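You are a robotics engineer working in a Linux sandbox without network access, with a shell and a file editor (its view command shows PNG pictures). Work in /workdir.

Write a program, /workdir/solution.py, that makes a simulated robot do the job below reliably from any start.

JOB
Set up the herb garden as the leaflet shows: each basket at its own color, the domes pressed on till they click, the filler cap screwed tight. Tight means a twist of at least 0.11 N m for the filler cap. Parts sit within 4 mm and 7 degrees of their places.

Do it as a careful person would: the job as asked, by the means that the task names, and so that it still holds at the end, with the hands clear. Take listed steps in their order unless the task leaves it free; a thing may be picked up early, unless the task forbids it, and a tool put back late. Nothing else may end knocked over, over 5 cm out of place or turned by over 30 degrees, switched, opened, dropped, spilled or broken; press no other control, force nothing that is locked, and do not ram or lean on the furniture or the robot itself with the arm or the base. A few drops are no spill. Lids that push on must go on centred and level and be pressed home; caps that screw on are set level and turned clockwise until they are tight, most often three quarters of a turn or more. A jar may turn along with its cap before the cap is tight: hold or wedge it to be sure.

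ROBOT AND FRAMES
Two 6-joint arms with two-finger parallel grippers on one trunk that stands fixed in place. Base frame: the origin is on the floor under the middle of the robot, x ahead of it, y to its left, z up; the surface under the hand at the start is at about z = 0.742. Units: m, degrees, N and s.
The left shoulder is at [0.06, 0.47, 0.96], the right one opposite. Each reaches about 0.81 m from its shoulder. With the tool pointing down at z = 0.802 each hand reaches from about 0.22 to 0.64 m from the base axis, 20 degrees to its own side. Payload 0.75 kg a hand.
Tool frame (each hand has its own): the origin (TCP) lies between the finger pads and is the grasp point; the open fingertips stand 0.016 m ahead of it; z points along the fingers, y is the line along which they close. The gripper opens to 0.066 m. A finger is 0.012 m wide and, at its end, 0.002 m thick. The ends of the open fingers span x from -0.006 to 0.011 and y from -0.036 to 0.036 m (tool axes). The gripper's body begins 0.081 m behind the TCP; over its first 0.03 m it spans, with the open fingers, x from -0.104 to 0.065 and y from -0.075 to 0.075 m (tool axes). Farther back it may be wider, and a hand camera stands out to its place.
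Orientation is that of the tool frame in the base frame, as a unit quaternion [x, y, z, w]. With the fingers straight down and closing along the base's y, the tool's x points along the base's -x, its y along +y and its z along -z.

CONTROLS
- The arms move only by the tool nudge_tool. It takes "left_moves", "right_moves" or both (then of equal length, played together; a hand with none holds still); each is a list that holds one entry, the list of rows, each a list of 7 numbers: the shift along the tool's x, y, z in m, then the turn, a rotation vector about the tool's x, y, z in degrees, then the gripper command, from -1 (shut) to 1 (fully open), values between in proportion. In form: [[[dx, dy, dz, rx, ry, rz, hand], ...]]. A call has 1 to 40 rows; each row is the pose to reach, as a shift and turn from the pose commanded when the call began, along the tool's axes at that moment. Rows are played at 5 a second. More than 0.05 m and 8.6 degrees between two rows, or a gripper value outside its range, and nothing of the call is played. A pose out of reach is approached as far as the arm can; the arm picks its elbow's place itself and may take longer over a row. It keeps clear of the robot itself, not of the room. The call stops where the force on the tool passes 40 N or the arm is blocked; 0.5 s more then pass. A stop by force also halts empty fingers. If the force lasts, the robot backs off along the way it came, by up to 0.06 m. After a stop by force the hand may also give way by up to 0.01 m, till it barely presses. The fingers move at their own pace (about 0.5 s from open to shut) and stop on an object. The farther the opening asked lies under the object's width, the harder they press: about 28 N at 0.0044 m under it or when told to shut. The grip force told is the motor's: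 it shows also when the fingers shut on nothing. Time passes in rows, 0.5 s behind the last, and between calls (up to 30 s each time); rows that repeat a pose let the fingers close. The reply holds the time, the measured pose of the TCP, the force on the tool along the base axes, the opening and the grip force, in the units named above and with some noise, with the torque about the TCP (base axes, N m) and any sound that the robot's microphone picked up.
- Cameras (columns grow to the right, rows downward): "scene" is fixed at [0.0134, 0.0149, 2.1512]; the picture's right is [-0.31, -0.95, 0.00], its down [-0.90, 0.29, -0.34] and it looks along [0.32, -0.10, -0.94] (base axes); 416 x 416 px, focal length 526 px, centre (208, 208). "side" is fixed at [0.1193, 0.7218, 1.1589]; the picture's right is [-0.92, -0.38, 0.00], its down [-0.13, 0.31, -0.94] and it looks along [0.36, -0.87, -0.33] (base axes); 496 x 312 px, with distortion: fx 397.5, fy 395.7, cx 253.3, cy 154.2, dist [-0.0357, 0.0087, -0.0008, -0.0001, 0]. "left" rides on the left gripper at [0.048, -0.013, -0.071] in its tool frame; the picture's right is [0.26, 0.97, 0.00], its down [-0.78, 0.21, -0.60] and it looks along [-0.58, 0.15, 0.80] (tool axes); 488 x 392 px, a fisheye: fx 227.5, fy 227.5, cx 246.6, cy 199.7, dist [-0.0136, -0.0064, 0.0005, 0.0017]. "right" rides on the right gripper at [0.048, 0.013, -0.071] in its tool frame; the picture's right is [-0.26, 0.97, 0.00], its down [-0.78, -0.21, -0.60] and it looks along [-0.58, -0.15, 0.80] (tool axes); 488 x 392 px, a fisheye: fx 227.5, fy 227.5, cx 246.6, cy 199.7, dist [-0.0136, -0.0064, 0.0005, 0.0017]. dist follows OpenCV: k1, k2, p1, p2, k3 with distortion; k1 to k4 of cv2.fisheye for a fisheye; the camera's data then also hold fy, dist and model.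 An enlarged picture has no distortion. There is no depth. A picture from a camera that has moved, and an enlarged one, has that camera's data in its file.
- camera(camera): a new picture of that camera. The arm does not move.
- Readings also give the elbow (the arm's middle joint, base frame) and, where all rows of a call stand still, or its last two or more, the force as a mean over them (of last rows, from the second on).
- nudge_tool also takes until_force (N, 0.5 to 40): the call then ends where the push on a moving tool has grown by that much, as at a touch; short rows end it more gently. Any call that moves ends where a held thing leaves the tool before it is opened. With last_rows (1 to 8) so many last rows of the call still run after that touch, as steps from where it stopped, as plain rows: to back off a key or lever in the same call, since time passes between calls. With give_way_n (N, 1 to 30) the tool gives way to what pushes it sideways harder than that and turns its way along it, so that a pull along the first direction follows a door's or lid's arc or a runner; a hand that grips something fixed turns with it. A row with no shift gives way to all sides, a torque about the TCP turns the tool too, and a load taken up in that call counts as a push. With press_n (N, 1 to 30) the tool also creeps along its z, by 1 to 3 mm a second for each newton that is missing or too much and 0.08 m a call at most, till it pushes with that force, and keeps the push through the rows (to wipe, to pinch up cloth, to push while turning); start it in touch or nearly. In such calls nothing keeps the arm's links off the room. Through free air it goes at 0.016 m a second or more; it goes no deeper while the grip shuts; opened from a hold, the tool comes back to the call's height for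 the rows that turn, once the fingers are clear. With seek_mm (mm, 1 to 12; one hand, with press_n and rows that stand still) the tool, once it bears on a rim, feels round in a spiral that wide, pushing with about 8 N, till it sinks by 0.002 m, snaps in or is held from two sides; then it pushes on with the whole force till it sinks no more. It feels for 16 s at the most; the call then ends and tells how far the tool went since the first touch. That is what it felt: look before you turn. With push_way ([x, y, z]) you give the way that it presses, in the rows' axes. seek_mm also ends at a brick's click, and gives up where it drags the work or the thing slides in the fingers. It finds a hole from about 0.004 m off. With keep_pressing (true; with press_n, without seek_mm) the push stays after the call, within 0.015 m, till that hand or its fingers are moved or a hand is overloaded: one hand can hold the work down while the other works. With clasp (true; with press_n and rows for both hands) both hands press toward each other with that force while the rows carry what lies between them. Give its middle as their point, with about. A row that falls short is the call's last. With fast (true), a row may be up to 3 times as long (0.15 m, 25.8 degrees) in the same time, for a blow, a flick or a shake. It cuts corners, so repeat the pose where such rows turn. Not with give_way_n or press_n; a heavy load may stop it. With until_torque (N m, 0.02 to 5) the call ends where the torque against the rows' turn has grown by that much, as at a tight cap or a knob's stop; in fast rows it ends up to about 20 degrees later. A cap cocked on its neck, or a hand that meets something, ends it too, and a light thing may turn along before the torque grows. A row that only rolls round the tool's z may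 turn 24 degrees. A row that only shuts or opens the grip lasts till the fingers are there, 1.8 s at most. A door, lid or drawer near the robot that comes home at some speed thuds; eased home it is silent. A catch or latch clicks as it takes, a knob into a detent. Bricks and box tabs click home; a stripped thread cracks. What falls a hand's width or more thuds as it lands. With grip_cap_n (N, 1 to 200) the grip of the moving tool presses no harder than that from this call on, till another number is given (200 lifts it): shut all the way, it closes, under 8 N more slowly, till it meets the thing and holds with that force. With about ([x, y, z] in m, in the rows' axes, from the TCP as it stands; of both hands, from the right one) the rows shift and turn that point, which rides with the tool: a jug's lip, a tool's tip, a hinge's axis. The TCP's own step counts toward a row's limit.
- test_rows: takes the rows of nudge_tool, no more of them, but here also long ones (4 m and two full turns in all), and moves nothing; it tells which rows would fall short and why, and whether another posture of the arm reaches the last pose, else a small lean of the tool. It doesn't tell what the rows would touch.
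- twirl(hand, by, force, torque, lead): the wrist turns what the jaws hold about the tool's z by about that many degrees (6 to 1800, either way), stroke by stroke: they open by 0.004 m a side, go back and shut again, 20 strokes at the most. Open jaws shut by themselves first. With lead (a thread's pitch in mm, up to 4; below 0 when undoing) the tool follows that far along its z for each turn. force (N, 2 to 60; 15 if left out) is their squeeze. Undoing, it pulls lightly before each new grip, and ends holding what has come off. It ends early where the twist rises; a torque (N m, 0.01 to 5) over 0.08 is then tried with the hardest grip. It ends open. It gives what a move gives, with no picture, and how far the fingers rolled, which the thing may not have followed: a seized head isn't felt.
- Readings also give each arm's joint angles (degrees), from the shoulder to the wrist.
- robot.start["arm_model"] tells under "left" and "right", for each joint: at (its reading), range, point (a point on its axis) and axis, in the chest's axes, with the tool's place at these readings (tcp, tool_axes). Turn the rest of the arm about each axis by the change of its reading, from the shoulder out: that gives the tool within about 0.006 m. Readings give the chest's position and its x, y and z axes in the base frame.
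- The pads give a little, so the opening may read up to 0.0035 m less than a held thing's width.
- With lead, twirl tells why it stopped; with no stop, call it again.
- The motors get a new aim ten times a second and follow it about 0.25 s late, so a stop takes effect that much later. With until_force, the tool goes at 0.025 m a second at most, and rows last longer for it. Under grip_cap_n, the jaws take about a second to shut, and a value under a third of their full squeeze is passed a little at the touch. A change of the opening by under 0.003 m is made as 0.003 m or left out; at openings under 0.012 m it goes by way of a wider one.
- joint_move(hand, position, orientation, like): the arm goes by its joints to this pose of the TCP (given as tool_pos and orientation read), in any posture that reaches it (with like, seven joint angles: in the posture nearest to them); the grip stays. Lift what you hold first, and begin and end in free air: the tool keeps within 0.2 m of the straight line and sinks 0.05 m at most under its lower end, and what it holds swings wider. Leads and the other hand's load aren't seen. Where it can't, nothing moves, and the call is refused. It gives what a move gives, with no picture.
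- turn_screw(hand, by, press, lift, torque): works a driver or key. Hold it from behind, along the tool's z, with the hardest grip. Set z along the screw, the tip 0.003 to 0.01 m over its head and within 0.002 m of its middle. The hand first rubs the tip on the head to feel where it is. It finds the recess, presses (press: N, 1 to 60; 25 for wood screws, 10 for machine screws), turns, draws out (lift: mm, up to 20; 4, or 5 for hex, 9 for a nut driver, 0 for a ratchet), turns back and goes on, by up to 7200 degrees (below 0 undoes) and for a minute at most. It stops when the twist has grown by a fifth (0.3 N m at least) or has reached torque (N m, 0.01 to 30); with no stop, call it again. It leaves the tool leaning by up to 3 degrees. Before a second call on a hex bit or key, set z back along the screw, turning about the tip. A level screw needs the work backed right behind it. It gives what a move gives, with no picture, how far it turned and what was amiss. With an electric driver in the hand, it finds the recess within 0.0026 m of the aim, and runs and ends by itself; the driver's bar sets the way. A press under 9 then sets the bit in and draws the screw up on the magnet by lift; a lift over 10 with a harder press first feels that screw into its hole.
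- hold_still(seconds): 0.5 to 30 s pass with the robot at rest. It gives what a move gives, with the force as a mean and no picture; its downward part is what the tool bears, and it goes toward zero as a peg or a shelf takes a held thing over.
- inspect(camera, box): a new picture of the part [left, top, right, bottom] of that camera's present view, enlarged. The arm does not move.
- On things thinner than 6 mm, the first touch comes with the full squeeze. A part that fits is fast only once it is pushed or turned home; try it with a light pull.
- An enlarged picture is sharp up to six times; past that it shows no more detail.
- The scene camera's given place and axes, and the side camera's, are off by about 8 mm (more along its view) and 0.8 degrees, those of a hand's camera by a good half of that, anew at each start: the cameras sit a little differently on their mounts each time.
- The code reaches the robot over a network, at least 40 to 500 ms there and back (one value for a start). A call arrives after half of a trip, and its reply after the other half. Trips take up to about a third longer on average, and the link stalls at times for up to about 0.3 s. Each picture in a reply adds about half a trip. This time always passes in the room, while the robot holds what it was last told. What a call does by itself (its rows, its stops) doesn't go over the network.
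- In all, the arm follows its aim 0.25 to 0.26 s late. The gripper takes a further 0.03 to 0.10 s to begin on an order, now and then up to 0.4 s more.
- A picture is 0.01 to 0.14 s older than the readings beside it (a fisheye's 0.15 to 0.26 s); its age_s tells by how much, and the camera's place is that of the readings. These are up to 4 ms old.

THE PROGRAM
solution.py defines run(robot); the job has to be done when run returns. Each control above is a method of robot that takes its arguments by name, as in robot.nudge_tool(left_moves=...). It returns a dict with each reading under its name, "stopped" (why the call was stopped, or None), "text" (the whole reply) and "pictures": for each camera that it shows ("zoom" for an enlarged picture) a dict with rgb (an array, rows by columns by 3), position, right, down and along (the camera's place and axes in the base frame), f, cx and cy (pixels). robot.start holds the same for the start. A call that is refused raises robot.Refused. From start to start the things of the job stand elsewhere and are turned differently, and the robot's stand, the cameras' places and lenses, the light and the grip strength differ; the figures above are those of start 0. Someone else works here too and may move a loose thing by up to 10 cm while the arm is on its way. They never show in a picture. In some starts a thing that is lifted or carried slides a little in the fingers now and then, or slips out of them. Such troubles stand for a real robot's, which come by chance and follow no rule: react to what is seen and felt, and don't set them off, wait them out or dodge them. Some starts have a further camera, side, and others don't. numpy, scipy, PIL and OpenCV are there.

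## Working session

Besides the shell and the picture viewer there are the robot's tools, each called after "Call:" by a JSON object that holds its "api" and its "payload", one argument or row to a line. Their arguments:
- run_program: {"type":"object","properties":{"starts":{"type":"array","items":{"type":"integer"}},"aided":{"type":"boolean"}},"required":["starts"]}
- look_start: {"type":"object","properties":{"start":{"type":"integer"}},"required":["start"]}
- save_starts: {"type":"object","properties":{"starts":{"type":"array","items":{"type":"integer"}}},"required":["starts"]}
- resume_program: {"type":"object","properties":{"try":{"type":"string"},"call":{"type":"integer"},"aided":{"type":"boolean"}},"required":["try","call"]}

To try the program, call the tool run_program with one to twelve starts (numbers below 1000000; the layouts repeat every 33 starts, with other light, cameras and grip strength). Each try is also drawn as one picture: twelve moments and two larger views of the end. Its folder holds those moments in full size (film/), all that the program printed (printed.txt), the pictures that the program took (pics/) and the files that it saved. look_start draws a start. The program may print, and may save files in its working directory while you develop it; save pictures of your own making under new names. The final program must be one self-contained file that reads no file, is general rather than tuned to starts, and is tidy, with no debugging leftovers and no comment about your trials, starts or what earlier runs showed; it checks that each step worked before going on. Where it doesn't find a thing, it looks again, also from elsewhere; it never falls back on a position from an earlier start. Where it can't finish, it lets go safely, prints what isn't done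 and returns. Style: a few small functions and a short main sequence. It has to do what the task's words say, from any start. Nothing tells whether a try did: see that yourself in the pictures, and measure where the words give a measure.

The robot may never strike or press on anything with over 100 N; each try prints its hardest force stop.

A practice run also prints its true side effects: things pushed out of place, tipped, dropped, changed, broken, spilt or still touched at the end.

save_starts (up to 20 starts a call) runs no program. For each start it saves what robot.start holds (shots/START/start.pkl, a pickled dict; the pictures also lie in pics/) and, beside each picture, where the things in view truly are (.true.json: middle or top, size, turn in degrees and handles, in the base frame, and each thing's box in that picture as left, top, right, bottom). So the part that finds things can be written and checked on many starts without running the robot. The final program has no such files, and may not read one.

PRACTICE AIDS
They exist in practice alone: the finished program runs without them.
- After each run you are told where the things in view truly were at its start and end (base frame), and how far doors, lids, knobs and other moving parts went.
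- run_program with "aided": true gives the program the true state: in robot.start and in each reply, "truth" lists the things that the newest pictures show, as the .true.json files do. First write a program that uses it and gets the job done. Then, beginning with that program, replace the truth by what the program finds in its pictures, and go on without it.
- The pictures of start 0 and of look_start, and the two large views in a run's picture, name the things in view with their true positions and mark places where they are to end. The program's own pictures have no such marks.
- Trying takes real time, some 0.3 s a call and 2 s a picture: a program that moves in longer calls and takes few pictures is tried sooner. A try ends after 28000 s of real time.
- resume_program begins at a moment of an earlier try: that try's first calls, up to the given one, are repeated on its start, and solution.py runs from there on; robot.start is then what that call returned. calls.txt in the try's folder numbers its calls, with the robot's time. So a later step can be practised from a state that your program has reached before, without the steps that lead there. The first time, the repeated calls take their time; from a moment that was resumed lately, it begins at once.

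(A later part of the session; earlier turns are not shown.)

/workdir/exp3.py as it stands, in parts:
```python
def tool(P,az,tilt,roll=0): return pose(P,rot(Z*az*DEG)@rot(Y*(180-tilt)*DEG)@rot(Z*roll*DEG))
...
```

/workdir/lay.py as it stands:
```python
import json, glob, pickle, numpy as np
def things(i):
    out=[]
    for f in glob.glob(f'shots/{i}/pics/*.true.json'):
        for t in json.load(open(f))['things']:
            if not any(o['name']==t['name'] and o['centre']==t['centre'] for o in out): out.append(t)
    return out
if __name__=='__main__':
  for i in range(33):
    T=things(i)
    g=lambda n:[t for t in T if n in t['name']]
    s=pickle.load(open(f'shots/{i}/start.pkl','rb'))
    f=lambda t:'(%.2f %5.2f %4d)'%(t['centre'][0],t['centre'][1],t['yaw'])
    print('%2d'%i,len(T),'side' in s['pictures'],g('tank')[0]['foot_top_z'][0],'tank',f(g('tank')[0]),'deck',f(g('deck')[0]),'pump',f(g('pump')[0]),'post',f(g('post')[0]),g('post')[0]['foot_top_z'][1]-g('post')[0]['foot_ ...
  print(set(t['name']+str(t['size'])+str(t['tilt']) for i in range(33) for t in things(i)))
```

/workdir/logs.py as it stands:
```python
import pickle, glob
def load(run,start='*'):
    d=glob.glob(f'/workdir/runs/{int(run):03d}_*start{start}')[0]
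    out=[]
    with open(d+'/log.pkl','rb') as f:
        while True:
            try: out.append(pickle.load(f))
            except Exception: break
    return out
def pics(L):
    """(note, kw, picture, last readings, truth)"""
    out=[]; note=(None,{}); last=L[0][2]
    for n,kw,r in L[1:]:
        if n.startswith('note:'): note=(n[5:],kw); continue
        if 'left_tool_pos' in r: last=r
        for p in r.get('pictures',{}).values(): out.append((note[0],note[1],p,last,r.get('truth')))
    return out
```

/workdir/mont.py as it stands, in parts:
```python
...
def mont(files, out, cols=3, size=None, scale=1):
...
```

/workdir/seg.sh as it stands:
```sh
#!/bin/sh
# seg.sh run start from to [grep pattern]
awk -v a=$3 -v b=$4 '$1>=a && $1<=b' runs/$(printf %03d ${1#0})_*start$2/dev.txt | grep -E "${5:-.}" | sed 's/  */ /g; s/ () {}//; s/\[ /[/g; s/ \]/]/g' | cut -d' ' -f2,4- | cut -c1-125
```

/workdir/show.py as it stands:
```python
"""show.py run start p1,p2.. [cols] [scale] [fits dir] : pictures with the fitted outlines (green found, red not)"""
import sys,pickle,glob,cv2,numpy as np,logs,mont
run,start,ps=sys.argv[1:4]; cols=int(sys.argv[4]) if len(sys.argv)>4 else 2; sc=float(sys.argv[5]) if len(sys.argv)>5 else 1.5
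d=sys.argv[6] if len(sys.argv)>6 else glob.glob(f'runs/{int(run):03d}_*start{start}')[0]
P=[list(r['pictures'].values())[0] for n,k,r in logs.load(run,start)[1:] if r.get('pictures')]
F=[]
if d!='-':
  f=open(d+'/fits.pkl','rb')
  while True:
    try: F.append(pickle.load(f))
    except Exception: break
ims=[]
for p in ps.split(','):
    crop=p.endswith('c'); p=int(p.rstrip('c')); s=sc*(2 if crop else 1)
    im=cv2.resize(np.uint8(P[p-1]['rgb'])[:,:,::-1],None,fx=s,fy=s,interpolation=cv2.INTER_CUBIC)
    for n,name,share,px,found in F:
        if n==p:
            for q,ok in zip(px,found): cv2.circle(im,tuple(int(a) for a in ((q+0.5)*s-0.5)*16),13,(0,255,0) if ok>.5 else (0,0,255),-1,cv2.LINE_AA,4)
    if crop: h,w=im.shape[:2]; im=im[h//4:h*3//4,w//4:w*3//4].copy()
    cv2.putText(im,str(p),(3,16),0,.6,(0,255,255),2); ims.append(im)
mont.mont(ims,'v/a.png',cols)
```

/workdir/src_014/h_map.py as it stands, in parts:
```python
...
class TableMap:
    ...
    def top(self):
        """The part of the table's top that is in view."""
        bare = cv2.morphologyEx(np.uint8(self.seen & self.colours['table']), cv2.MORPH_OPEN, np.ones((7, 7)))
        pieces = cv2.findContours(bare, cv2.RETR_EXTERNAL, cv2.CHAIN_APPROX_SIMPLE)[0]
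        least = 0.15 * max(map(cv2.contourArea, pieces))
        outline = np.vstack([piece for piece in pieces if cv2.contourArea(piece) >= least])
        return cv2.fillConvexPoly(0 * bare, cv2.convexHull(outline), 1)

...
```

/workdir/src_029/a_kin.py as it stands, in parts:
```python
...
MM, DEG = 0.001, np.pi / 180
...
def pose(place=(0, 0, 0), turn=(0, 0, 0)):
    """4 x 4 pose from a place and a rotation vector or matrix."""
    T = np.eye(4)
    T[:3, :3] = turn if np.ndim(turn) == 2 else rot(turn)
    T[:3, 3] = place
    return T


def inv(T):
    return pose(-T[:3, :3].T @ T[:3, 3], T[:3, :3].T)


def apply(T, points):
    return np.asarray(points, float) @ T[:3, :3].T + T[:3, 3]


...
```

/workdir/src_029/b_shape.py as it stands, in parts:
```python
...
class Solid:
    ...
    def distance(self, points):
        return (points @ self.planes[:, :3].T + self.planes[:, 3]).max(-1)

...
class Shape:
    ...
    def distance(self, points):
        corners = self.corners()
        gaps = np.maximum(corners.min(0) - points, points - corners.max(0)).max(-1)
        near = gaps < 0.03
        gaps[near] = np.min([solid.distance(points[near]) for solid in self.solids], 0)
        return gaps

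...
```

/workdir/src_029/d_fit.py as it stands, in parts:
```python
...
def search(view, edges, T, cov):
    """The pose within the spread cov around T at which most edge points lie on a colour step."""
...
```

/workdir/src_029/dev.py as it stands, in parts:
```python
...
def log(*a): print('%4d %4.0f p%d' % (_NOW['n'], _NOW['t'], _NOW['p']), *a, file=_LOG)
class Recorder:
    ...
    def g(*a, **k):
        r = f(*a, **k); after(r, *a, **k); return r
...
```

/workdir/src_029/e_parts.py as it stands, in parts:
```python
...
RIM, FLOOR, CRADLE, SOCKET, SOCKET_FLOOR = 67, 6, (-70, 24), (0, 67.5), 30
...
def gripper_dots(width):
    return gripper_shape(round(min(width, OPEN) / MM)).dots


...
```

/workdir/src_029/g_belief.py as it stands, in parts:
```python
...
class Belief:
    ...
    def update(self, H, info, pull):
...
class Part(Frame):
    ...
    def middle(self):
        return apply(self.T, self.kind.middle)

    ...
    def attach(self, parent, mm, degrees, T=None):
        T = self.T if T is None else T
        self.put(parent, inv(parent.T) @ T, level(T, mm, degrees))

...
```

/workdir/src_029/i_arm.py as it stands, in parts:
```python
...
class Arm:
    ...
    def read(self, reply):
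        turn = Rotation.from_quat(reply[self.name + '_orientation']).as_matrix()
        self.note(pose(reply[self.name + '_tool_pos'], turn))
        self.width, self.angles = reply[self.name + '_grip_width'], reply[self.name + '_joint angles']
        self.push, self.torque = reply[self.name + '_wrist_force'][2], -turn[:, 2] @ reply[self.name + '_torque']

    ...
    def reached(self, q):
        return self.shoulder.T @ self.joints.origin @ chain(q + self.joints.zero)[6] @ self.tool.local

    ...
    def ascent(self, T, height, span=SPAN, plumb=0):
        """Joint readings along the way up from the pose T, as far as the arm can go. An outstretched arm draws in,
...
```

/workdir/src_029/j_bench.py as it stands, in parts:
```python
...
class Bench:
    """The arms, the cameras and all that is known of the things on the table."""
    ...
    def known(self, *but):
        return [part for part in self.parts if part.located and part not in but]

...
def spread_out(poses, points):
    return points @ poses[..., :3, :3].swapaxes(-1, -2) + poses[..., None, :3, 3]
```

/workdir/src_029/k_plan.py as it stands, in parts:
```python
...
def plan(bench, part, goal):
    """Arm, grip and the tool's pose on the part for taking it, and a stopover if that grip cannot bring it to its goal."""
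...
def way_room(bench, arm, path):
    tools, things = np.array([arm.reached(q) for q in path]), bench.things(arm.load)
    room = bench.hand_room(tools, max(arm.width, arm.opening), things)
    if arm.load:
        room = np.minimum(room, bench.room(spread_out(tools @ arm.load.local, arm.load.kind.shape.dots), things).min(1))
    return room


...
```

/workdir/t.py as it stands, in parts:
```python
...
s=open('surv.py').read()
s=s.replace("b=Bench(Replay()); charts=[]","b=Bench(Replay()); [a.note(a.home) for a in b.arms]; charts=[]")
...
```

```bash
cd /workdir && cat > dist.py <<'E'
import lay,os,sys,numpy as np
S=sorted((int(d) for d in os.listdir('shots')),key=lambda s:(s%33,s))
if len(sys.argv)>1: S=[s for s in S if any(o%33==s%33 and o>32 for o in S)]
for i in S:
    T=lay.things(i); g=lambda n:[t for t in T if n in t['name']]
    f=lambda n:'%s(%.2f %5.2f %4d%s)'%(n[:2],g(n)[0]['centre'][0],g(n)[0]['centre'][1],g(n)[0]['yaw'],'' if not g(n)[0]['tilt'] else ' t%d'%g(n)[0]['tilt']) if g(n) else '-'
    print('%2d %6d'%(i%33,i),len(T),*[f(n) for n in ('tank','deck','post','grow')],[t['name'][:8]+str(t['tilt']) for t in T if t['tilt'] and 'post' not in t['name']])
E
python3 dist.py 1
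```

```text
 0      0 16 ta(0.50 -0.16  -95) de(0.38  0.16  -94) po(0.31 -0.47 -102 t90) gr(0.49 -0.52   79 t1) ['grow lam1']
 0 999999 16 ta(0.50 -0.16  -95) de(0.38  0.16  -94) po(0.31 -0.47 -102 t90) gr(0.49 -0.52   79 t1) ['grow lam1']
 3      3 16 ta(0.47 -0.03   94) de(0.28  0.18  -79) po(0.36 -0.46  -84 t90) gr(0.67 -0.35  -56 t1) ['grow lam1']
 3 123456 16 ta(0.47 -0.03   94) de(0.28  0.18  -79) po(0.36 -0.46  -84 t90) gr(0.67 -0.35  -56 t1) ['grow lam1']
 4      4 16 ta(0.52 -0.12  -95) de(0.37  0.15  -92) po(0.36 -0.47  -95 t90) gr(0.58 -0.41  -86 t1) ['grow lam1']
 4     70 16 ta(0.47 -0.11  -95) de(0.32  0.15  -92) po(0.31 -0.47  -95 t90) gr(0.53 -0.40  -86 t1) ['grow lam1']
 5      5 16 ta(0.48 -0.03  -92) de(0.34  0.24  -96) po(0.30 -0.42  -85 t90) gr(0.65 -0.35 -128 t1) ['grow lam1']
 5     71 16 ta(0.43 -0.12  -92) de(0.28  0.15  -96) po(0.25 -0.51  -85 t90) gr(0.60 -0.45 -128 t1) ['grow lam1']
 6      6 16 ta(0.43 -0.13  -94) de(0.28  0.17  -90) po(0.33 -0.53 -101 t90) gr(0.61 -0.48  163 t1) ['grow lam1']
 6     72 16 ta(0.43 -0.13  -94) de(0.28  0.17  -90) po(0.33 -0.53 -101 t90) gr(0.61 -0.48  163 t1) ['grow lam1']
 7      7 16 ta(0.44 -0.02  -93) de(0.28  0.25  -87) po(0.37 -0.36  -87 t90) gr(0.62 -0.28  -80 t1) ['grow lam1']
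 7     73 16 ta(0.44 -0.02  -93) de(0.28  0.25  -87) po(0.37 -0.36  -87 t90) gr(0.62 -0.28  -80 t1) ['grow lam1']
 8      8 16 ta(0.55  0.01   76) de(0.38  0.37  -88) po(0.34 -0.34  -97 t90) gr(0.58 -0.31  -97 t1) ['grow lam1']
 8     74 16 ta(0.55  0.01   76) de(0.38  0.37  -88) po(0.34 -0.34  -97 t90) gr(0.58 -0.31  -97 t1) ['grow lam1']
 9      9 16 ta(0.49 -0.25 -100) de(0.36  0.05 -102) po(0.30 -0.62  -79 t90) gr(0.56 -0.60  150 t1) ['grow lam1']
 9     75 16 ta(0.49 -0.25 -100) de(0.36  0.05 -102) po(0.30 -0.63  -79 t90) gr(0.56 -0.60  150 t1) ['grow lam1']
10     10 16 ta(0.41 -0.15 -102) de(0.30  0.15 -100) po(0.23 -0.50 -125 t90) gr(0.56 -0.52  143 t1) ['grow lam1']
10     76 16 ta(0.41 -0.15 -102) de(0.30  0.15 -100) po(0.23 -0.50 -125 t90) gr(0.56 -0.52  143 t1) ['grow lam1']
11     11 16 ta(0.55  0.12  -79) de(0.28  0.30  -86) po(0.38 -0.36  -57 t90) gr(0.65 -0.28  162 t1) ['grow lam1']
11     77 16 ta(0.55  0.12  -79) de(0.28  0.30  -86) po(0.38 -0.36  -57 t90) gr(0.65 -0.28  162 t1) ['grow lam1']
12     12 16 ta(0.45 -0.13  -94) de(0.30  0.15  -96) po(0.32 -0.46  -86 t90) gr(0.56 -0.47  -95 t1) ['grow lam1']
12     78 16 ta(0.45 -0.13  -94) de(0.30  0.15  -96) po(0.32 -0.46  -86 t90) gr(0.56 -0.47  -95 t1) ['grow lam1']
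13     13 16 ta(0.47 -0.15  -98) de(0.36  0.14 -104) po(0.26 -0.47 -104 t90) gr(0.49 -0.50   20 t1) ['grow lam1']
13     79 16 ta(0.47 -0.15  -98) de(0.36  0.14 -104) po(0.26 -0.47 -104 t90) gr(0.49 -0.50   20 t1) ['grow lam1']
13   1003 16 ta(0.47 -0.15  -98) de(0.36  0.14 -104) po(0.26 -0.47 -104 t90) gr(0.49 -0.50   20 t1) ['grow lam1']
13   1036 16 ta(0.47 -0.15  -98) de(0.36  0.14 -104) po(0.26 -0.47 -104 t90) gr(0.49 -0.50   20 t1) ['grow lam1']
17     17 16 ta(0.47 -0.10  -95) de(0.30  0.16  -93) po(0.31 -0.44 -107 t90) gr(0.61 -0.45   87 t1) ['grow lam1']
17   5000 16 ta(0.47 -0.10  -95) de(0.30  0.16  -93) po(0.31 -0.44 -107 t90) gr(0.61 -0.45   87 t1) ['grow lam1']
17 500000 16 ta(0.47 -0.10  -95) de(0.30  0.16  -93) po(0.31 -0.44 -107 t90) gr(0.61 -0.45   87 t1) ['grow lam1']
18     18 16 ta(0.56 -0.16  -87) de(0.35  0.09  -87) po(0.45 -0.51  -90 t90) gr(0.63 -0.49   82 t1) ['grow lam1']
18   5001 16 ta(0.56 -0.16  -87) de(0.35  0.09  -87) po(0.45 -0.51  -90 t90) gr(0.63 -0.49   82 t1) ['grow lam1']
19     19 16 ta(0.48 -0.13  -83) de(0.28  0.24  -98) po(0.25 -0.52  -99 t90) gr(0.51 -0.47  -90 t1) ['grow lam1']
19   5002 16 ta(0.48 -0.13  -83) de(0.28  0.24  -98) po(0.25 -0.52  -99 t90) gr(0.51 -0.47  -90 t1) ['grow lam1']
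29     29 16 ta(0.47  0.03  -90) de(0.32  0.29  -95) po(0.30 -0.38  -97 t90) gr(0.52 -0.29  -87 t1) ['grow lam1']
29  77777 16 ta(0.47  0.03  -90) de(0.32  0.29  -95) po(0.30 -0.38  -97 t90) gr(0.52 -0.29  -87 t1) ['grow lam1']
30     30 16 ta(0.49 -0.04  -71) de(0.24  0.24  -82) po(0.38 -0.42  -81 t90) gr(0.55 -0.33  -94 t1) ['grow lam1']
30 654321 16 ta(0.60 -0.12  -71) de(0.35  0.15  -82) po(0.49 -0.50  -81 t90) gr(0.66 -0.42  -94 t1) ['grow lam1']
```

```bash
cd /workdir && ./seg.sh 29 69 43 67 | head -70; sed -n 43,50p runs/029_start69/calls.txt | cut -c1-200; cat shw.py | head -30; python3 shw.py 3 1 29:69:22,23,24,25,26,27
```

```text
43 p21 grip (0, 28) w 39.2 25.7
45 p22 fit right pump 0.91 68 m 1.50 [0.6 -0.5 0.1 0.2 -0.3 -0.1]
45 p22 fit right tank 0.81 58 m 1.08 [0.6 0.8 0.1 -0.2 0.2 0.2]
46 p22 travel right [0.46 -0. 0.82] miss [-21.13 13.06 -4.21] q [55. 56. 46. -17. 69. 58.]
47 p23 fit right pump 0.85 65 m 1.37 [-0.2 1.1 0.3 0.7 -0. 1.4]
47 p23 fit right tank 0.95 82 m 1.50 [2.2 -21. 0.4 -0.5 -0. 4.2]
48 p23 line right miss [-20.03 17.23 -1.6] [-0.18 0.57 2.45] F [-5.6, 0.5, 2.2] w 39.2 (None,)
49 p24 fit right pump 0.92 57 m 1.35 [0.1 3.9 0.7 4.4 0. -0.9]
49 p24 fit right tank 0.76 73 m 1.24 [1.1 -21.6 0.5 0.3 0.1 2.3]
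49 p24 LOWER 16 beside 29.6 above 14.5 [23.8 43. 13.3 -0.2 -4.1 -0.7] ()
50 p24 line right miss [-0.96 2.33 1.38] [-0.05 -0.1 0.41] F [-11.3, -11.9, 1.5] w 39.2 (None,)
51 p25 fit right pump 0.88 42 m 1.22 [0.6 0.6 0.2 1.8 -0.6 0.3]
51 p25 fit right tank 0.23 70 m -0.06 [0.2 -0.2 0. -0.1 -0.1 0.2]
51 p25 LOWER 16 beside 3.3 above 19.2 [5.4 -1.1 17.6 -3.3 -4.6 0.6] ()
52 p25 line right miss [-1.23 1.24 -1.95] [-0.08 0.13 0.36] F [7.6, 13.2, -4.2] w 39.2 (None,)
53 p26 fit right pump 0.95 36 m 1.22 [0.2 0.2 0.1 0.5 -0.3 0.2]
53 p26 fit right tank 0.20 68 m -0.21 [-0.4 0.4 0.1 0.1 0.1 -0.2]
53 p26 LOWER 16 beside 2.7 above 15.2 [4.3 -0.6 13.8 -4.4 -4.2 0.4] ()
54 p26 line right miss [-1.14 -0.12 -0.83] [-0.31 -0.12 0.33] F [-2.2, 1.0, 2.5] w 39.2 (0,)
55 p26 line right miss [6.26 -4.14 0.55] [0.12 -0.36 -0.64] F [9.2, 12.2, -5.3] w 39.2 (0,)
56 p26 line right miss [6.14 -2.39 3.49] [0.4 -0.49 -0.29] F [-9.1, -11.0, 1.4] w 39.2 (0,)
57 p26 line right miss [-2.96 2.95 1.87] [-0.15 0.11 0.41] F [-13.7, -12.3, 1.5] w 39.2 (0,)
58 p27 fit right pump 1.00 23 m 1.14 [0. -0.1 0.4 -0.5 0. 0.]
58 p27 fit right tank 0.22 57 m -0.12 [0.5 -0.8 -0.1 0. -0.1 0.4]
58 p27 LOWER 2 beside 4.8 above 4.4 [3.8 2.9 4.4 -0.4 0.1 0.4] (0,)
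59 p27 line right miss [-3.77 4.89 2.29] [0.12 -0.02 0.62] F [-10.4, -9.5, 2.3] w 39.2 (0,)
60 p28 fit right pump 1.00 12 m 0.74 [-0. -0.1 0.2 -0.2 -0. 0.]
60 p28 fit right tank 0.26 59 m 0.00 [-0.5 0.8 0.1 0. 0.1 -0.3]
61 p29 fit right pump 1.00 12 m 0.76 [-0. -0.1 0.1 -0.4 0. 0.]
61 p29 fit right tank 0.27 57 m 0.17 [-0.3 -0.2 0.1 -0. -0. 0.]
61 p29 TROUBLE it does not show in the hand
64 p29 travel right [0.47 -0.1 0.81] miss [4.08 -6.56 0.04] q [41. 36. 89. -0. 32. 1.]
65 p30 fit right pump 0.88 71 m 1.47 [-0.3 1.2 -0.5 1.7 0.5 -0.6]
65 p30 fit right tank 0.17 54 m -0.67 [0.4 -0.9 0.3 -0.1 0. 0.3]
66 p30 line right miss [7.9 -3.04 5.01] [0.32 -0.72 -0.88] F [-4.6, -3.5, 2.6] w 39.2 0
67 p30 grip (0.0492,) w 49.0 0.0
43 102.2 s nudge_tool
44 104.1 s nudge_tool
45 104.3 s camera
46 108.3 s nudge_tool
47 108.5 s camera
48 111.6 s nudge_tool
49 111.8 s camera
50 114.5 s nudge_tool
"""shw.py cols scale run:start:p[c],p.. ... : like show.py over several tries"""
import sys,subprocess,cv2,mont,os
cols,sc=int(sys.argv[1]),sys.argv[2]; ims=[]
import pickle,glob,numpy as np,logs
for a in sys.argv[3:]:
    run,start,ps=a.split(':'); d=glob.glob(f'runs/{int(run):03d}_*start{start}')[0]
    P=[list(r['pictures'].values())[0] for n,k,r in logs.load(run,start)[1:] if r.get('pictures')]
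    F=[]; f=open(d+'/fits.pkl','rb')
    while True:
        try: F.append(pickle.load(f))
        except Exception: break
    for p in ps.split(','):
        crop='c' in p; raw='r' in p; p=int(p.rstrip('cr')); s=float(sc)*(2 if crop else 1)
        im=cv2.resize(np.uint8(P[p-1]['rgb'])[:,:,::-1],None,fx=s,fy=s,interpolation=cv2.INTER_CUBIC)
        for n,name,share,px,found in F:
            if n==p and not raw:
                for q,ok in zip(px,found): cv2.circle(im,tuple(int(a) for a in ((q+0.5)*s-0.5)*16),13,(0,255,0) if ok>.5 else (0,0,255),-1,cv2.LINE_AA,4)
        if crop: h,w=im.shape[:2]; u=int(float(os.environ.get('UP',0.1))*h); im=im[h//4-u:h*3//4-u,w//4:w*3//4].copy()
        cv2.putText(im,f'{start}:{p}',(3,16),0,.6,(0,255,255),2); ims.append(im)
    del P
mont.mont(ims,'v/a.png',cols)
```

View /workdir/v/a.png

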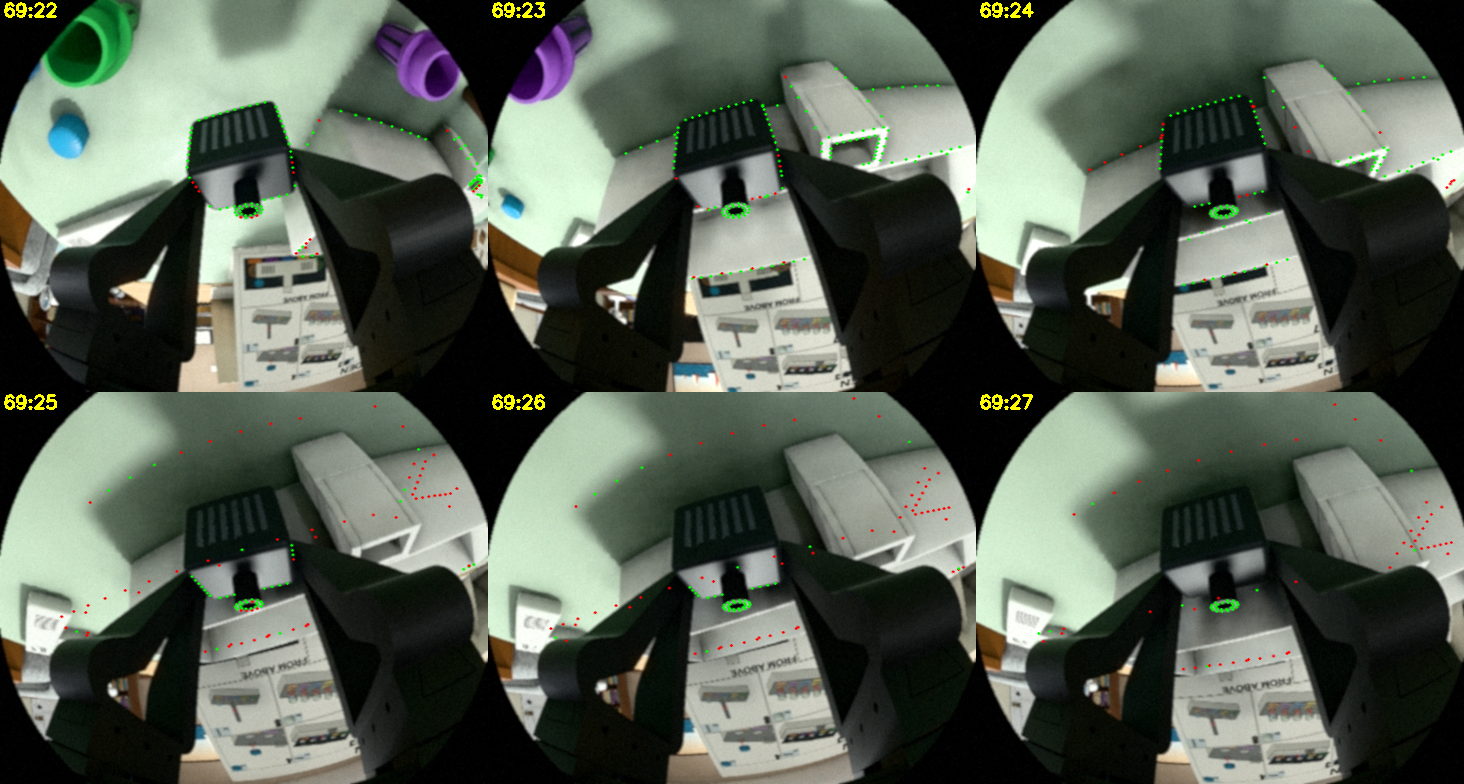

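```bash
cd /workdir && cat > st.py <<'E'
"""state(run,start,call) -> bench as saved at that call"""
from mock import *
import logs
def state(run,start,call):
    d=glob.glob(f'/workdir/runs/{int(run):03d}_*start{start}')[0]
    class R:
        class Refused(Exception): pass
        start=pickle.load(open(d+'/log.pkl','rb'))[2]
    b=Bench(R); F=b.belief.frames; f=open(d+'/states.pkl','rb'); n=-1
    while n<call: n,s=pickle.load(f)
    for fr,(p,dd) in zip(F,s['frames']): vars(fr).update(dd); fr.parent=None if p is None else F[p]
    for a,dd in zip(b.arms,s['arms']): vars(a).update({k:v for k,v in dd.items() if k=='command' or np.shape(v)==np.shape(getattr(a,k,None))})
    b.belief.cov=s['cov']; b.top=np.unpackbits(s['top']).reshape(b.top.shape); b.clutter=np.unpackbits(s['clutter']).reshape(b.top.shape)>0
    return b
E
cat > t.py <<'E'
from st import *
b=state(29,69,37); L=logs.load(29,69)
arm,grip,hold,stop=plan(b,b.pump,b.tank.T@pose(np.array((*CRADLE,FLOOR))*MM))
arm.read(L[43][2]); arm.load,arm.hold=b.pump,grip; b.pump.attach(arm.tool,1,1); arm.read(L[44][2]); arm.opening=0
S=arm.tool.T
for r in L[46][1]['right_moves'][0]:
    T=S@pose(r[:3],np.radians(r[3:6])); print((inv(b.tank.T)@T@b.pump.local)[:3,3]/MM)
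goal=T; start=S
for height, span in product((0, 0.03, 0.06, 0.1, 0.15, 0.2), (0.588, 0.5, 0.42)):
        up, down = [arm.ascent(T, max(start[2, 3], goal[2, 3]) + height - T[2, 3], span) for T in (start, goal)]
        across = np.linspace(up[-1], down[-1], int(np.abs(up[-1] - down[-1]).max() / (4 * DEG)) + 2)
        path = np.vstack([up, across, down[::-1]])
        path = path[1:][np.abs(np.diff(path, axis=0)).max(1) > 1e-6]
        room, places = way_room(b, arm, np.vstack([up[0], path])), np.array([arm.reached(q) for q in path])
        ends = [gap + 0.3 * np.linalg.norm((places - T)[:, :2, 3], axis=1) - MM
                for gap, T in ((min(room[0], 0), start), (room[-1], goal))]
        lack = (np.minimum(np.min(ends, 0), 0.022) - room[1:]).max()
        print(height,span,round(lack/MM,1),(room/MM).round())
E
python3 t.py | cut -c1-200
```

```text
[-218.64   60.92   33.1 ]
[-228.94   75.29   31.56]
[-220.87   88.93   30.72]
[-213.44  101.4    30.59]
[-206.37  112.72   31.21]
[-199.56  122.87   32.61]
[-183.98  113.84   29.95]
[-155.22   89.71   32.82]
[-129.27   69.21   34.36]
[-106.33   52.44   34.62]
[-86.62  39.46  33.7 ]
[-75.36  32.93  32.48]
[-74.88  33.49  26.77]
[-74.88  33.49  26.77]
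0 0.588 22.6 [30. 22. 13.  4. -2. -2. -2. -1.  2.  4.  4.  4.  4.  2.  2.]
0 0.5 18.2 [30. 24. 19. 14.  9.  5.  1.  3.  3.  4.  6.  6.  4.  2.  2.]
0 0.42 2.7 [30. 18. 19. 21. 22. 24. 25. 28. 30. 30. 30. 30. 27. 23. 19.  2.  2.]
0.03 0.588 16.0 [30. 34. 35. 37. 28. 16.  7.  5.  5.  5.  5.  6.  7.  7.  7.  6.  5.  2.  2.  2.]
0.03 0.5 11.1 [30. 34. 35. 37. 33. 26. 20. 13.  7.  4.  5.  6.  7.  9. 12. 14.  5.  2.  2.  2.]
0.03 0.42 -0.7 [30. 31. 31. 31. 21. 22. 22. 25. 29. 29. 30. 30. 32. 30. 30. 28. 26. 23.  5.  2.  2.  2.]
0.06 0.588 -1.0 [30. 32. 37. 39. 39. 34. 35. 35. 36. 36. 36. 36. 35. 35. 35. 34. 34. 33. 19.  5.  2.  2.  2.]
0.06 0.5 -1.0 [30. 32. 37. 39. 39. 35. 33. 32. 32. 32. 32. 32. 32. 32. 32. 33. 33. 33. 19.  5.  2.  2.  2.]
0.06 0.42 -1.0 [30. 31. 31. 35. 39. 50. 49. 49. 45. 43. 42. 42. 42. 42. 40. 40. 40. 43. 44. 33. 19.  5.  2.  2.  2.]
0.1 0.588 -1.0 [30. 32. 37. 39. 39. 45. 59. 74. 75. 76. 76. 77. 77. 77. 77. 77. 76. 76. 75. 74. 73. 59. 45. 31. 17.  5.  2.  2.  2.]
0.1 0.5 -1.0 [30. 32. 37. 39. 39. 45. 59. 74. 73. 73. 72. 72. 72. 72. 72. 72. 72. 73. 73. 73. 59. 45. 31. 17.  5.  2.  2.  2.]
0.1 0.42 -1.0 [30. 31. 31. 34. 39. 45. 59. 74. 74. 73. 73. 72. 72. 72. 71. 71. 72. 72. 72. 73. 74. 73. 59. 45. 31. 17.  5.  2.  2.  2.]
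0.15 0.588 -1.0 [ 30.  31.  37.  39.  39.  42.  55.  69.  83.  96. 110. 124. 125. 126. 127. 127. 127. 127. 127. 127. 126. 125. 124. 123. 108.  94.  79.  64.  49.  35.  20.   6.   2.   2.   2.]
0.15 0.5 -1.0 [ 30.  31.  37.  39.  39.  42.  55.  69.  83.  96. 110. 124. 123. 122. 122. 122. 122. 122. 122. 122. 122. 123. 123. 123. 108.  94.  79.  64.  49.  35.  20.   6.   2.   2.   2.]
0.15 0.42 -1.0 [ 30.  31.  31.  33.  39.  42.  55.  69.  83.  96. 110. 124. 124. 123. 123. 122. 122. 122. 122. 122. 122. 122. 122. 123. 124. 123. 108.  94.  79.  64.  49.  35.  20.   6.   2.   2.   2.
0.2 0.588 -1.0 [ 30.  32.  37.  39.  39.  45.  59.  74.  88. 102. 116. 131. 145. 159. 174. 175. 176. 176. 176. 176. 176. 176. 175. 174. 173. 159. 145. 131. 117. 102.  88.  74.  60.  46.  32.  18.   5.
0.2 0.5 -1.0 [ 30.  31.  31.  34.  39.  45.  59.  74.  88. 102. 116. 131. 145. 159. 174. 174. 173. 173. 172. 172. 172. 172. 172. 172. 172. 170. 166. 173. 159. 145. 131. 117. 102.  88.  74.  60.  46.  
0.2 0.42 -1.0 [ 30.  31.  31.  34.  39.  45.  59.  74.  88. 102. 116. 131. 145. 159. 174. 151. 149. 146. 145. 145. 145. 145. 145. 145. 145. 146. 146. 173. 159. 145. 131. 117. 102.  88.  74.  60.  46. 
```

```bash
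cd /workdir && cat > t.py <<'E'
import re,glob,numpy as np
M=[]
for f in sorted(glob.glob('runs/02[019]_*/dev.txt')):
    for l in open(f):
        if ' travel ' in l or (' line ' in l and l.rstrip().endswith(('()','(None,)'))):
            m=np.array(re.search(r'miss \[(.*?)\]',l).group(1).split(),float); M.append((np.linalg.norm(m),f[5:16],l.split()[0],l.split()[3],m))
d=np.array([m[0] for m in M]); print(len(d),np.percentile(d,[50,90,99,99.9]))
for m in M:
    if m[0]>6 and not (m[1].endswith('69') and int(m[2])>60): print(round(m[0],1),*m[1:])
E
python3 t.py | head -50; grep -v "   fit" runs/029_start65/dev.txt | awk '$1>=404' | sed 's/  */ /g' | cut -c1-150 | grep -v "travel.*0.21 " | head -70
```

```text
2721 [ 1.70425937  3.57313588  9.60150982 16.42959699]
6.6 020_start46 443 travel [-1.1   4.71 -4.47]
6.4 020_start48 144 travel [-3.62  0.78 -5.28]
10.4 020_start48 308 travel [ -1.18   1.76 -10.21]
6.2 020_start49 27 travel [-0.26  2.78 -5.52]
9.6 020_start49 505 travel [-4.02  0.1   8.73]
7.4 020_start49 535 travel [-3.83 -0.06  6.33]
6.9 020_start49 569 travel [ 2.74 -0.14 -6.37]
6.2 020_start51 812 travel [-1.84 -0.7  -5.84]
7.9 020_start52 757 travel [-2.87 -0.05  7.35]
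9.6 020_start52 763 travel [ 1.79  1.84 -9.21]
6.0 020_start52 770 travel [-1.59 -1.34  5.68]
6.7 020_start52 876 travel [-2.32  0.38  6.28]
8.7 020_start52 882 travel [ 1.15 -0.71 -8.55]
7.7 020_start52 889 travel [-2.83 -1.39  7.02]
9.0 020_start52 908 travel [ 0.32 -1.13 -8.91]
7.3 020_start52 953 travel [ 2.25  0.9  -6.87]
7.8 020_start52 960 travel [-3.33 -1.2   7.  ]
7.4 020_start52 1027 travel [-4.08 -1.46 -6.  ]
9.0 020_start52 1059 travel [-2.93  0.11  8.47]
10.1 020_start52 1072 travel [-2.72 -0.58  9.74]
6.6 020_start52 1098 travel [-2.61  0.47 -6.02]
7.4 020_start52 1134 travel [0.73 4.97 5.37]
10.0 020_start52 1164 travel [ 2.52 -0.5  -9.7 ]
7.6 020_start52 1171 travel [-3.4   1.22  6.74]
6.3 020_start52 1184 travel [-2.42 -0.49 -5.76]
7.2 020_start52 1197 travel [-3.49  0.45 -6.26]
6.6 020_start53 701 travel [ 0.18 -0.6  -6.56]
6.4 020_start53 714 travel [ 0.78 -2.66 -5.75]
7.2 021_start54 636 travel [-2.25  4.33 -5.32]
10.7 021_start57 82 travel [  0.33  -2.26 -10.44]
6.5 021_start58 206 travel [-4.46  3.09 -3.49]
6.0 021_start58 729 travel [ 3.47 -4.86 -0.81]
6.5 021_start58 783 travel [-3.14  2.47 -5.13]
7.9 021_start59 27 travel [-0.6   1.09 -7.83]
7.3 021_start59 404 travel [-0.13  1.69 -7.08]
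6.6 021_start60 1118 travel [-0.06 -0.85  6.57]
7.2 021_start61 590 travel [-0.57  0.12  7.17]
7.0 029_start68 305 travel [-4.28 -1.85 -5.22]
7.5 029_start68 507 travel [-2.2   3.83 -6.01]
7.3 029_start68 563 travel [ 1.19  4.63 -5.46]
25.2 029_start69 46 travel [-21.13  13.06  -4.21]
26.5 029_start69 48 line [-20.03  17.23  -1.6 ]
 404 739 p157 grip (0.031,) w 31.0 0.0
 406 741 p158 PLACED sponge [ 0.4 0. -0.5 0.4 -0.5 -0.2]
 406 741 p158 STEP sponge
 406 741 p158 PLAN sponge [ 0.35 -0.1 ] right tilt 20 width 0.023600000000000003 stop None
 408 755 p158 travel right [ 0.35 -0.1 0.84] miss [-1.97 0.88 -0.27] q [ 46. 26. 99. 23. 46. -70.]
 409 755 p159 TROUBLE it is not where it was
 423 765 p170 FOUND sponge table [ 0.37 -0.07 0.74] [0. 1. 0.07]
 423 765 p170 TROUBLE no grip reaches both the part and its place
 434 765 p181 FOUND sponge table [ 0.37 -0.07 0.74] [0. 1. 0.07]
 434 765 p181 TROUBLE no grip reaches both the part and its place
 445 765 p192 FOUND sponge table [ 0.37 -0.07 0.74] [-0.01 1. 0.07]
 445 765 p192 PLAN sponge [ 0.39 -0.05] right tilt -41 width 0.023600000000000003 stop None
 447 791 p192 travel right [ 0.35 -0.1 0.8 ] miss [1.5 0.28 1.57] q [ 60. 26. 122. -116. 18. -62.]
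 449 793 p193 line right miss [-0.14 -1.68 -1.49] [-0.34 0.07 0.16] F [-1.7, -3.3, 4.6] w 33.8 ()
 450 795 p193 line right miss [-0.85 0.6 0.26] [-0.13 0.25 -0.15] F [-1.8, -2.8, 2.7] w 33.8 0
 451 795 p194 TROUBLE it is not between the fingers
 466 810 p205 FOUND sponge table [ 0.37 -0.07 0.74] [-0.01 1. 0.07]
 466 810 p205 PLAN sponge [ 0.39 -0.05] right tilt -41 width 0.023600000000000003 stop None
 468 826 p205 travel right [ 0.35 -0.1 0.8 ] miss [1.6 3.56 0.69] q [ 60. 26. 122. -115. 19. -62.]
 470 829 p206 line right miss [ 0.32 -1.15 0.61] [ 0.17 0.13 -0.16] F [-0.6, -0.4, 2.3] w 33.8 ()
 471 830 p206 line right miss [ 0.1 -1.54 -1.78] [-0.05 0.2 0.04] F [-2.0, -3.1, 4.2] w 33.8 0
 472 830 p207 TROUBLE it is not between the fingers
 487 845 p218 FOUND sponge table [ 0.37 -0.07 0.74] [-0.01 1. 0.07]
 487 845 p218 PLAN sponge [ 0.39 -0.05] right tilt -26 width 0.023600000000000003 stop None
 489 860 p218 travel right [ 0.35 -0.1 0.8 ] miss [-0.44 -1.67 0.08] q [ 60. 27. 112. -47. 24. -130.]
 491 863 p219 line right miss [0.56 0.08 0.51] [-0.04 0.27 -0. ] F [-2.2, -4.7, 3.4] w 33.8 ()
 492 864 p219 line right miss [-0.87 0.45 -1.58] [ 0.11 0.03 -0.03] F [-1.5, -3.5, 3.4] w 33.8 0
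 494 868 p220 grip (0, 6) w 17.5 4.7
 497 879 p221 travel right [ 0.5 -0.04 0.9 ] miss [ 0.08 -1.35 -2.05] q [ 60. 45. 70. -70. 58. 106.]
 499 882 p222 line right miss [-0.72 1.9 0.03] [0.35 0.11 0.19] F [-3.7, -8.7, 1.4] w 17.5 (None,)
 501 882 p224 TROUBLE it does not show in the hand
 504 894 p224 travel right [ 0.52 -0.33 0.82] miss [0.14 0.27 2.58] q [ -1. 57. 64. 49. 96. -130.]
 506 897 p225 line right miss [ 1.17 -0.65 2.1 ] [-0.01 0.03 0.08] F [-5.9, -0.4, 6.7] w 17.5 0
 507 899 p225 grip (0.027500000000000004,) w 27.5 0.1
 521 909 p237 FOUND sponge table [ 0.51 -0.32 0.76] [-0. -0. 1.]
 521 909 p237 PLAN sponge [ 0.51 -0.32] right tilt -20 width 0.023600000000000003 stop None
 522 919 p237 travel right [ 0.52 -0.32 0.84] miss [-1.18 -0.34 -2.81] q [18. 48. 60. -0. 91. 7.]
 523 919 p238 TROUBLE it is not where it was
 537 927 p249 FOUND sponge table [ 0.51 -0.32 0.76] [-0. -0. 1.]
 537 927 p249 PLAN sponge [ 0.51 -0.32] right tilt 20 width 0.023600000000000003 stop None
 538 937 p249 travel right [ 0.51 -0.32 0.84] miss [0.73 1.92 1.19] q [ 13. 25. 100. 21. 42. -58.]
 539 937 p250 TROUBLE it is not where it was
 554 957 p261 travel right [ 0.5 -0.1 0.86] miss [ 0.81 -1.99 1.56] q [ 32. 35. 84. 37. 42. -68.]
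 556 961 p262 travel right [ 0.46 -0.08 0.86] miss [-1.72 -0.16 -4.37] q [45. 29. 97. -2. 19. 5.]
 558 965 p263 travel right [ 0.44 -0.05 0.86] miss [-0.36 0.08 2.04] q [ 57. 35. 84. -40. 42. 77.]
 560 971 p264 travel right [ 0.29 -0.58 0.98] miss [-1.57 0.36 -0.94] q [-24. -11. 119. -1. 80. 4.]
 561 971 p265 FOUND sponge table [ 0.53 -0.31 0.74] [0. 1. 0.07]
 561 971 p265 PLAN sponge [ 0.51 -0.33] right tilt -26 width 0.023600000000000003 stop None
 562 977 p265 travel right [ 0.55 -0.28 0.8 ] miss [-4.63 -1.98 -2.25] q [ 33. 62. 45. -32. 95. 4.]
 563 977 p266 TROUBLE it is not where it was
 563 977 p266 TROUBLE the sponge could not be fitted
 566 986 p266 END cpu 87
```

```bash
cd /workdir && ./seg.sh 29 65 409 409; ./seg.sh 29 65 448 451 fit; ./seg.sh 29 65 493 508 fit.*sponge; ./seg.sh 29 65 523 523;./seg.sh 29 65 539 539;  python3 shw.py 3 1 29:65:159,193,194,220,224,238
```

```text
409 p159 fit right sponge 0.21 75 m -0.58 [2. -0.4 0. -0. 0. 0.]
409 p159 TROUBLE it is not where it was
448 p193 fit right sponge 0.69 77 m 0.86 [-0.7 0.7 -1.4 0. -0.2 0.]
451 p194 fit right sponge 0.51 77 m 0.68 [0.3 0.1 -0.2 -0. -0.1 -0.]
493 p220 fit right sponge 0.67 60 m 0.81 [0.3 0.4 -0.5 -0. -0.3 -0.]
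496 p221 fit right sponge 0.66 54 m 0.95 [2.3 3.5 0.9 3.8 -7.6 -0.1]
498 p222 fit right sponge 0.69 52 m 0.78 [-2.1 -2.7 0.8 -0.9 2.1 -0.]
498 p222 fit right sponge 1.00 10 m 0.60 [-0.5 -0.3 0.4 -0. 0.3 0.]
500 p223 fit right sponge 0.60 52 m 0.67 [-0.4 -1.6 0.6 -1.6 0.8 0.]
500 p223 fit right sponge 0.96 36 m 1.34 [-0.3 0. 0. 0. 0.3 0.]
501 p224 fit right sponge 0.59 52 m 0.65 [-0.8 -1.7 0.7 -1.7 1.1 0.]
501 p224 fit right sponge 0.97 36 m 1.35 [-0.1 -0. 0. -0. 0.1 -0.]
505 p225 fit right sponge 0.73 52 m 0.78 [5.6 -2.1 0.2 -1. -4.6 2.7]
523 p238 fit right sponge 0.28 58 m -0.13 [0.6 2.9 0. 0.1 -0. -0.]
523 p238 TROUBLE it is not where it was
539 p250 fit right sponge 0.42 75 m 0.32 [1.1 -1.1 -0.2 0. -0.1 -0.]
539 p250 TROUBLE it is not where it was
```

View /workdir/v/a.png

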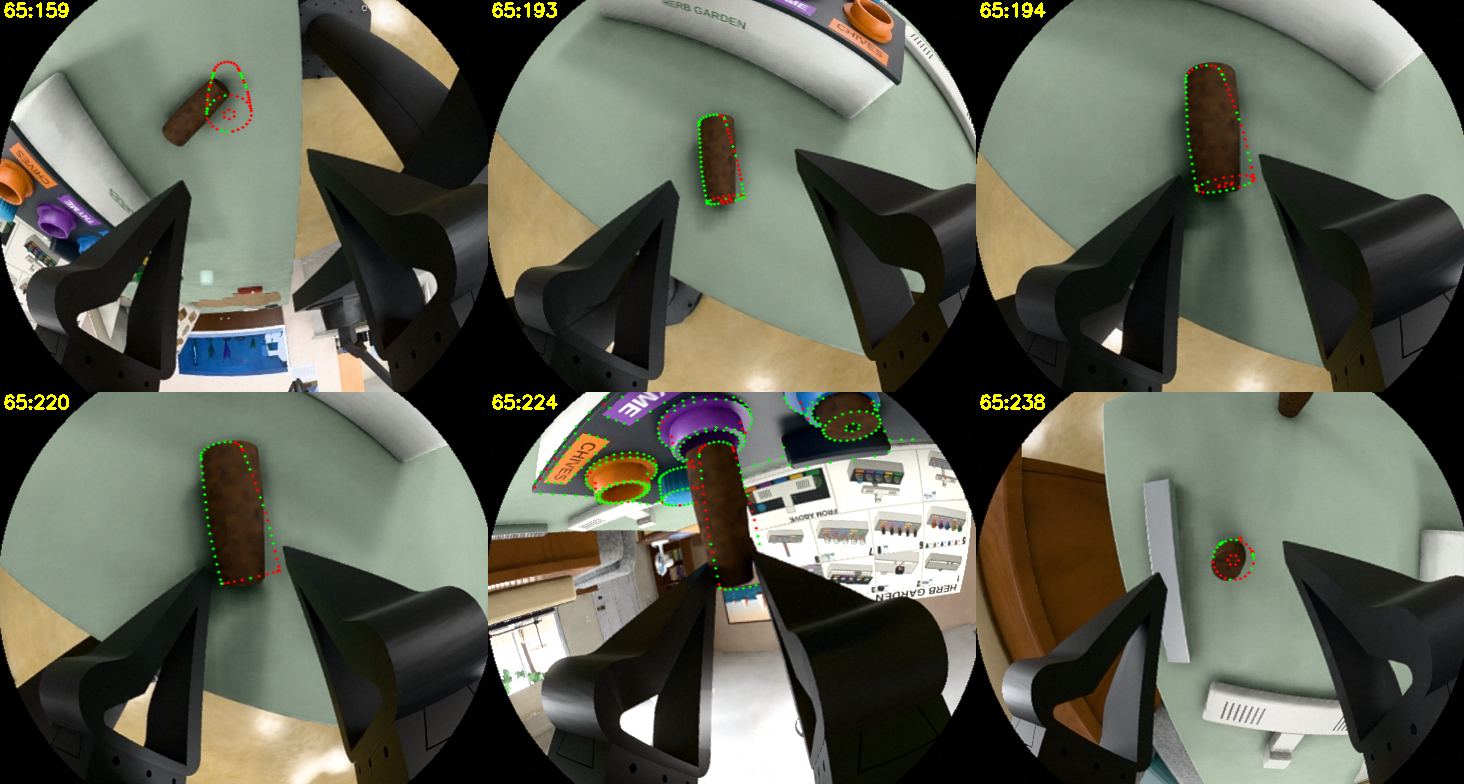

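```bash
cd /workdir && cat > hit.py <<'E'
"""hit.py run start : smallest room of gripper/load along the commanded rows, per thing, using saved states"""
from st import *
run,start=sys.argv[1:3]; L=logs.load(run,start); d=glob.glob(f'/workdir/runs/{int(run):03d}_*start{start}')[0]
lim=float(sys.argv[3])*MM if len(sys.argv)>3 else 2*MM
steps=[(int(l.split()[0]),l.split('STEP ')[1].strip()) for l in open(d+'/dev.txt') if ' STEP ' in l]+[(len(L),'')]
for (c0,name),(c1,_) in zip(steps,steps[1:]):
    if c1==c0: continue
    b=state(run,start,c0); T0={}; load=None
    for i in range(c0,0,-1):
        if 'left_tool_pos' in L[i][2]: [a.read(L[i][2]) for a in b.arms]; break
    for i in range(c0+1,min(c1+1,len(L))):
        n,k,r=L[i]
        if 'left_tool_pos' not in r: continue
        for a in b.arms:
            if a.name+'_moves' in k:
                S=a.tool.T; rows=[np.zeros(7)]+k[a.name+'_moves'][0]; rows=np.array(rows); rows=np.vstack([np.linspace(p,q,4)[1:] for p,q in zip(rows,rows[1:])])
                tools=np.array([S@pose(x[:3],np.radians(x[3:6])) for x in rows]); w=r[a.name+'_grip_width']
                if rows[-1,6]<-.99 and w>.006 and load is None:
                    load=min((p for p in b.known() if p.name==name),key=lambda p:np.linalg.norm(p.middle-S[:3,3])); U=inv(S)@load.T; la=a
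                if rows[-1,6]>-.9 and load is not None and a is la: load.attach(b.table,0,0,S@U); load=None
                for p in b.known(load):
                    if p.parent is not b.table or (p.name==name and np.linalg.norm(p.middle[:2]-tools[[0,-1],:2,3],axis=1).min()<.03): continue
                    th=[(p.kind.shape,p.T)]; f=lambda P: p.kind.shape.distance(apply(inv(p.T),P)).min()
                    g=f(spread_out(tools,gripper_dots(max(w,a.width)))); l=f(spread_out(tools@U,load.kind.shape.dots)) if load is not None and a is la else 1
                    if min(g,l)<lim and not (p is b.tank and name in('pump','deck','post') and g>lim): print(i,name,a.name,'near',p.name,p.T[:2,3],'hand %.0f load %.0f'%(g/MM,l/MM),'rows',len(tools)//3)
        [a.read(r) for a in b.arms]
E
python3 hit.py 29 65 8 | head -30
```

```text
46 pump right near yellow basket [0.31 0.06] hand 3 load 3 rows 15
49 pump right near purple basket [0.41 0.03] hand 4 load 1000 rows 3
49 pump right near yellow basket [0.31 0.06] hand 8 load 1000 rows 3
50 pump right near purple basket [0.41 0.03] hand 4 load 1000 rows 6
71 pump left near tank [0.51 0.02] hand 7 load 1000 rows 5
72 pump left near pump [0.37 0.05] hand 4 load 1000 rows 5
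75 pump left near purple basket [0.41 0.03] hand 30 load 5 rows 6
83 pump left near tank [0.51 0.02] hand 6 load -3 rows 5
90 pump left near pump [0.55 0.04] hand 7 load 1000 rows 3
91 pump left near pump [0.55 0.04] hand 5 load 1000 rows 6
123 deck left near deck [0.51 0.03] hand 0 load 1000 rows 6
142 filler cap right near tank [0.51 0.02] hand 12 load 6 rows 5
154 filler cap right near tank [0.51 0.02] hand 6 load 5 rows 10
155 filler cap right near tank [0.51 0.02] hand 15 load 8 rows 9
161 filler cap right near tank [0.51 0.02] hand 6 load 5 rows 9
162 filler cap right near tank [0.51 0.02] hand 7 load 3 rows 11
163 filler cap right near tank [0.51 0.02] hand 14 load 6 rows 9
168 filler cap right near tank [0.51 0.02] hand 19 load 7 rows 3
170 filler cap right near tank [0.51 0.02] hand 6 load 4 rows 10
171 filler cap right near tank [0.51 0.02] hand 18 load 6 rows 9
176 filler cap right near tank [0.51 0.02] hand 14 load 6 rows 3
177 filler cap right near tank [0.51 0.02] hand 12 load 5 rows 9
178 filler cap right near tank [0.51 0.02] hand 6 load 3 rows 11
179 filler cap right near tank [0.51 0.02] hand 15 load 5 rows 9
184 filler cap right near tank [0.51 0.02] hand 14 load 6 rows 3
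185 filler cap right near tank [0.51 0.02] hand 7 load 3 rows 9
186 filler cap right near tank [0.51 0.02] hand 6 load -0 rows 11
187 filler cap right near tank [0.51 0.02] hand 14 load 4 rows 9
192 filler cap right near tank [0.51 0.02] hand 12 load 4 rows 3
193 filler cap right near tank [0.51 0.02] hand 15 load 6 rows 9
```

```bash
cd /workdir && python3 hit.py 29 65 25 | grep "near sponge" | head -30; ls runs/029_start65/film; python3 - <<'E'
import cv2,glob,numpy as np,mont
fs=sorted(glob.glob('/workdir/runs/029_start65/film/*'))[:12]
print(cv2.imread(fs[0]).shape)
ims=[cv2.resize(cv2.imread(f)[90:330,60:360],None,fx=1.2,fy=1.2) for f in fs]
mont.mont(ims,'/workdir/v/a.png',4)
E
```

```text
229 green basket right near sponge [ 0.35 -0.1 ] hand 25 load 1000 rows 5
234 green basket right near sponge [ 0.35 -0.1 ] hand 20 load -2 rows 12
234 green basket right near sponge [ 0.42 -0.06] hand 20 load 20 rows 12
236 green basket right near sponge [ 0.42 -0.06] hand 16 load 12 rows 5
237 green basket right near sponge [ 0.42 -0.06] hand 17 load 1000 rows 3
238 green basket right near sponge [ 0.42 -0.06] hand 18 load 1000 rows 6
244 green basket left near sponge [ 0.42 -0.06] hand 24 load 1000 rows 5
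246 green basket left near sponge [ 0.42 -0.06] hand 24 load 13 rows 3
247 green basket left near sponge [ 0.42 -0.06] hand 20 load 4 rows 7
249 green basket left near sponge [ 0.42 -0.06] hand 30 load 21 rows 10
326 orange basket right near sponge [ 0.35 -0.1 ] hand 22 load 1000 rows 9
329 orange basket right near sponge [ 0.35 -0.1 ] hand 24 load 1000 rows 5
331 orange basket right near sponge [ 0.35 -0.1 ] hand 24 load 36 rows 3
334 orange basket right near sponge [ 0.35 -0.1 ] hand 42 load 25 rows 12
334 orange basket right near sponge [ 0.42 -0.06] hand 47 load 22 rows 12
564 sponge right near sponge [ 0.52 -0.31] hand 20 load 1000 rows 6
566 sponge right near sponge [ 0.52 -0.31] hand 19 load 1000 rows 22
00_0s.png
01_59s.png
02_120s.png
03_181s.png
04_283s.png
05_437s.png
06_657s.png
07_766s.png
08_776s.png
09_846s.png
10_927s.png
11_986s.png
(400, 640, 3)
```

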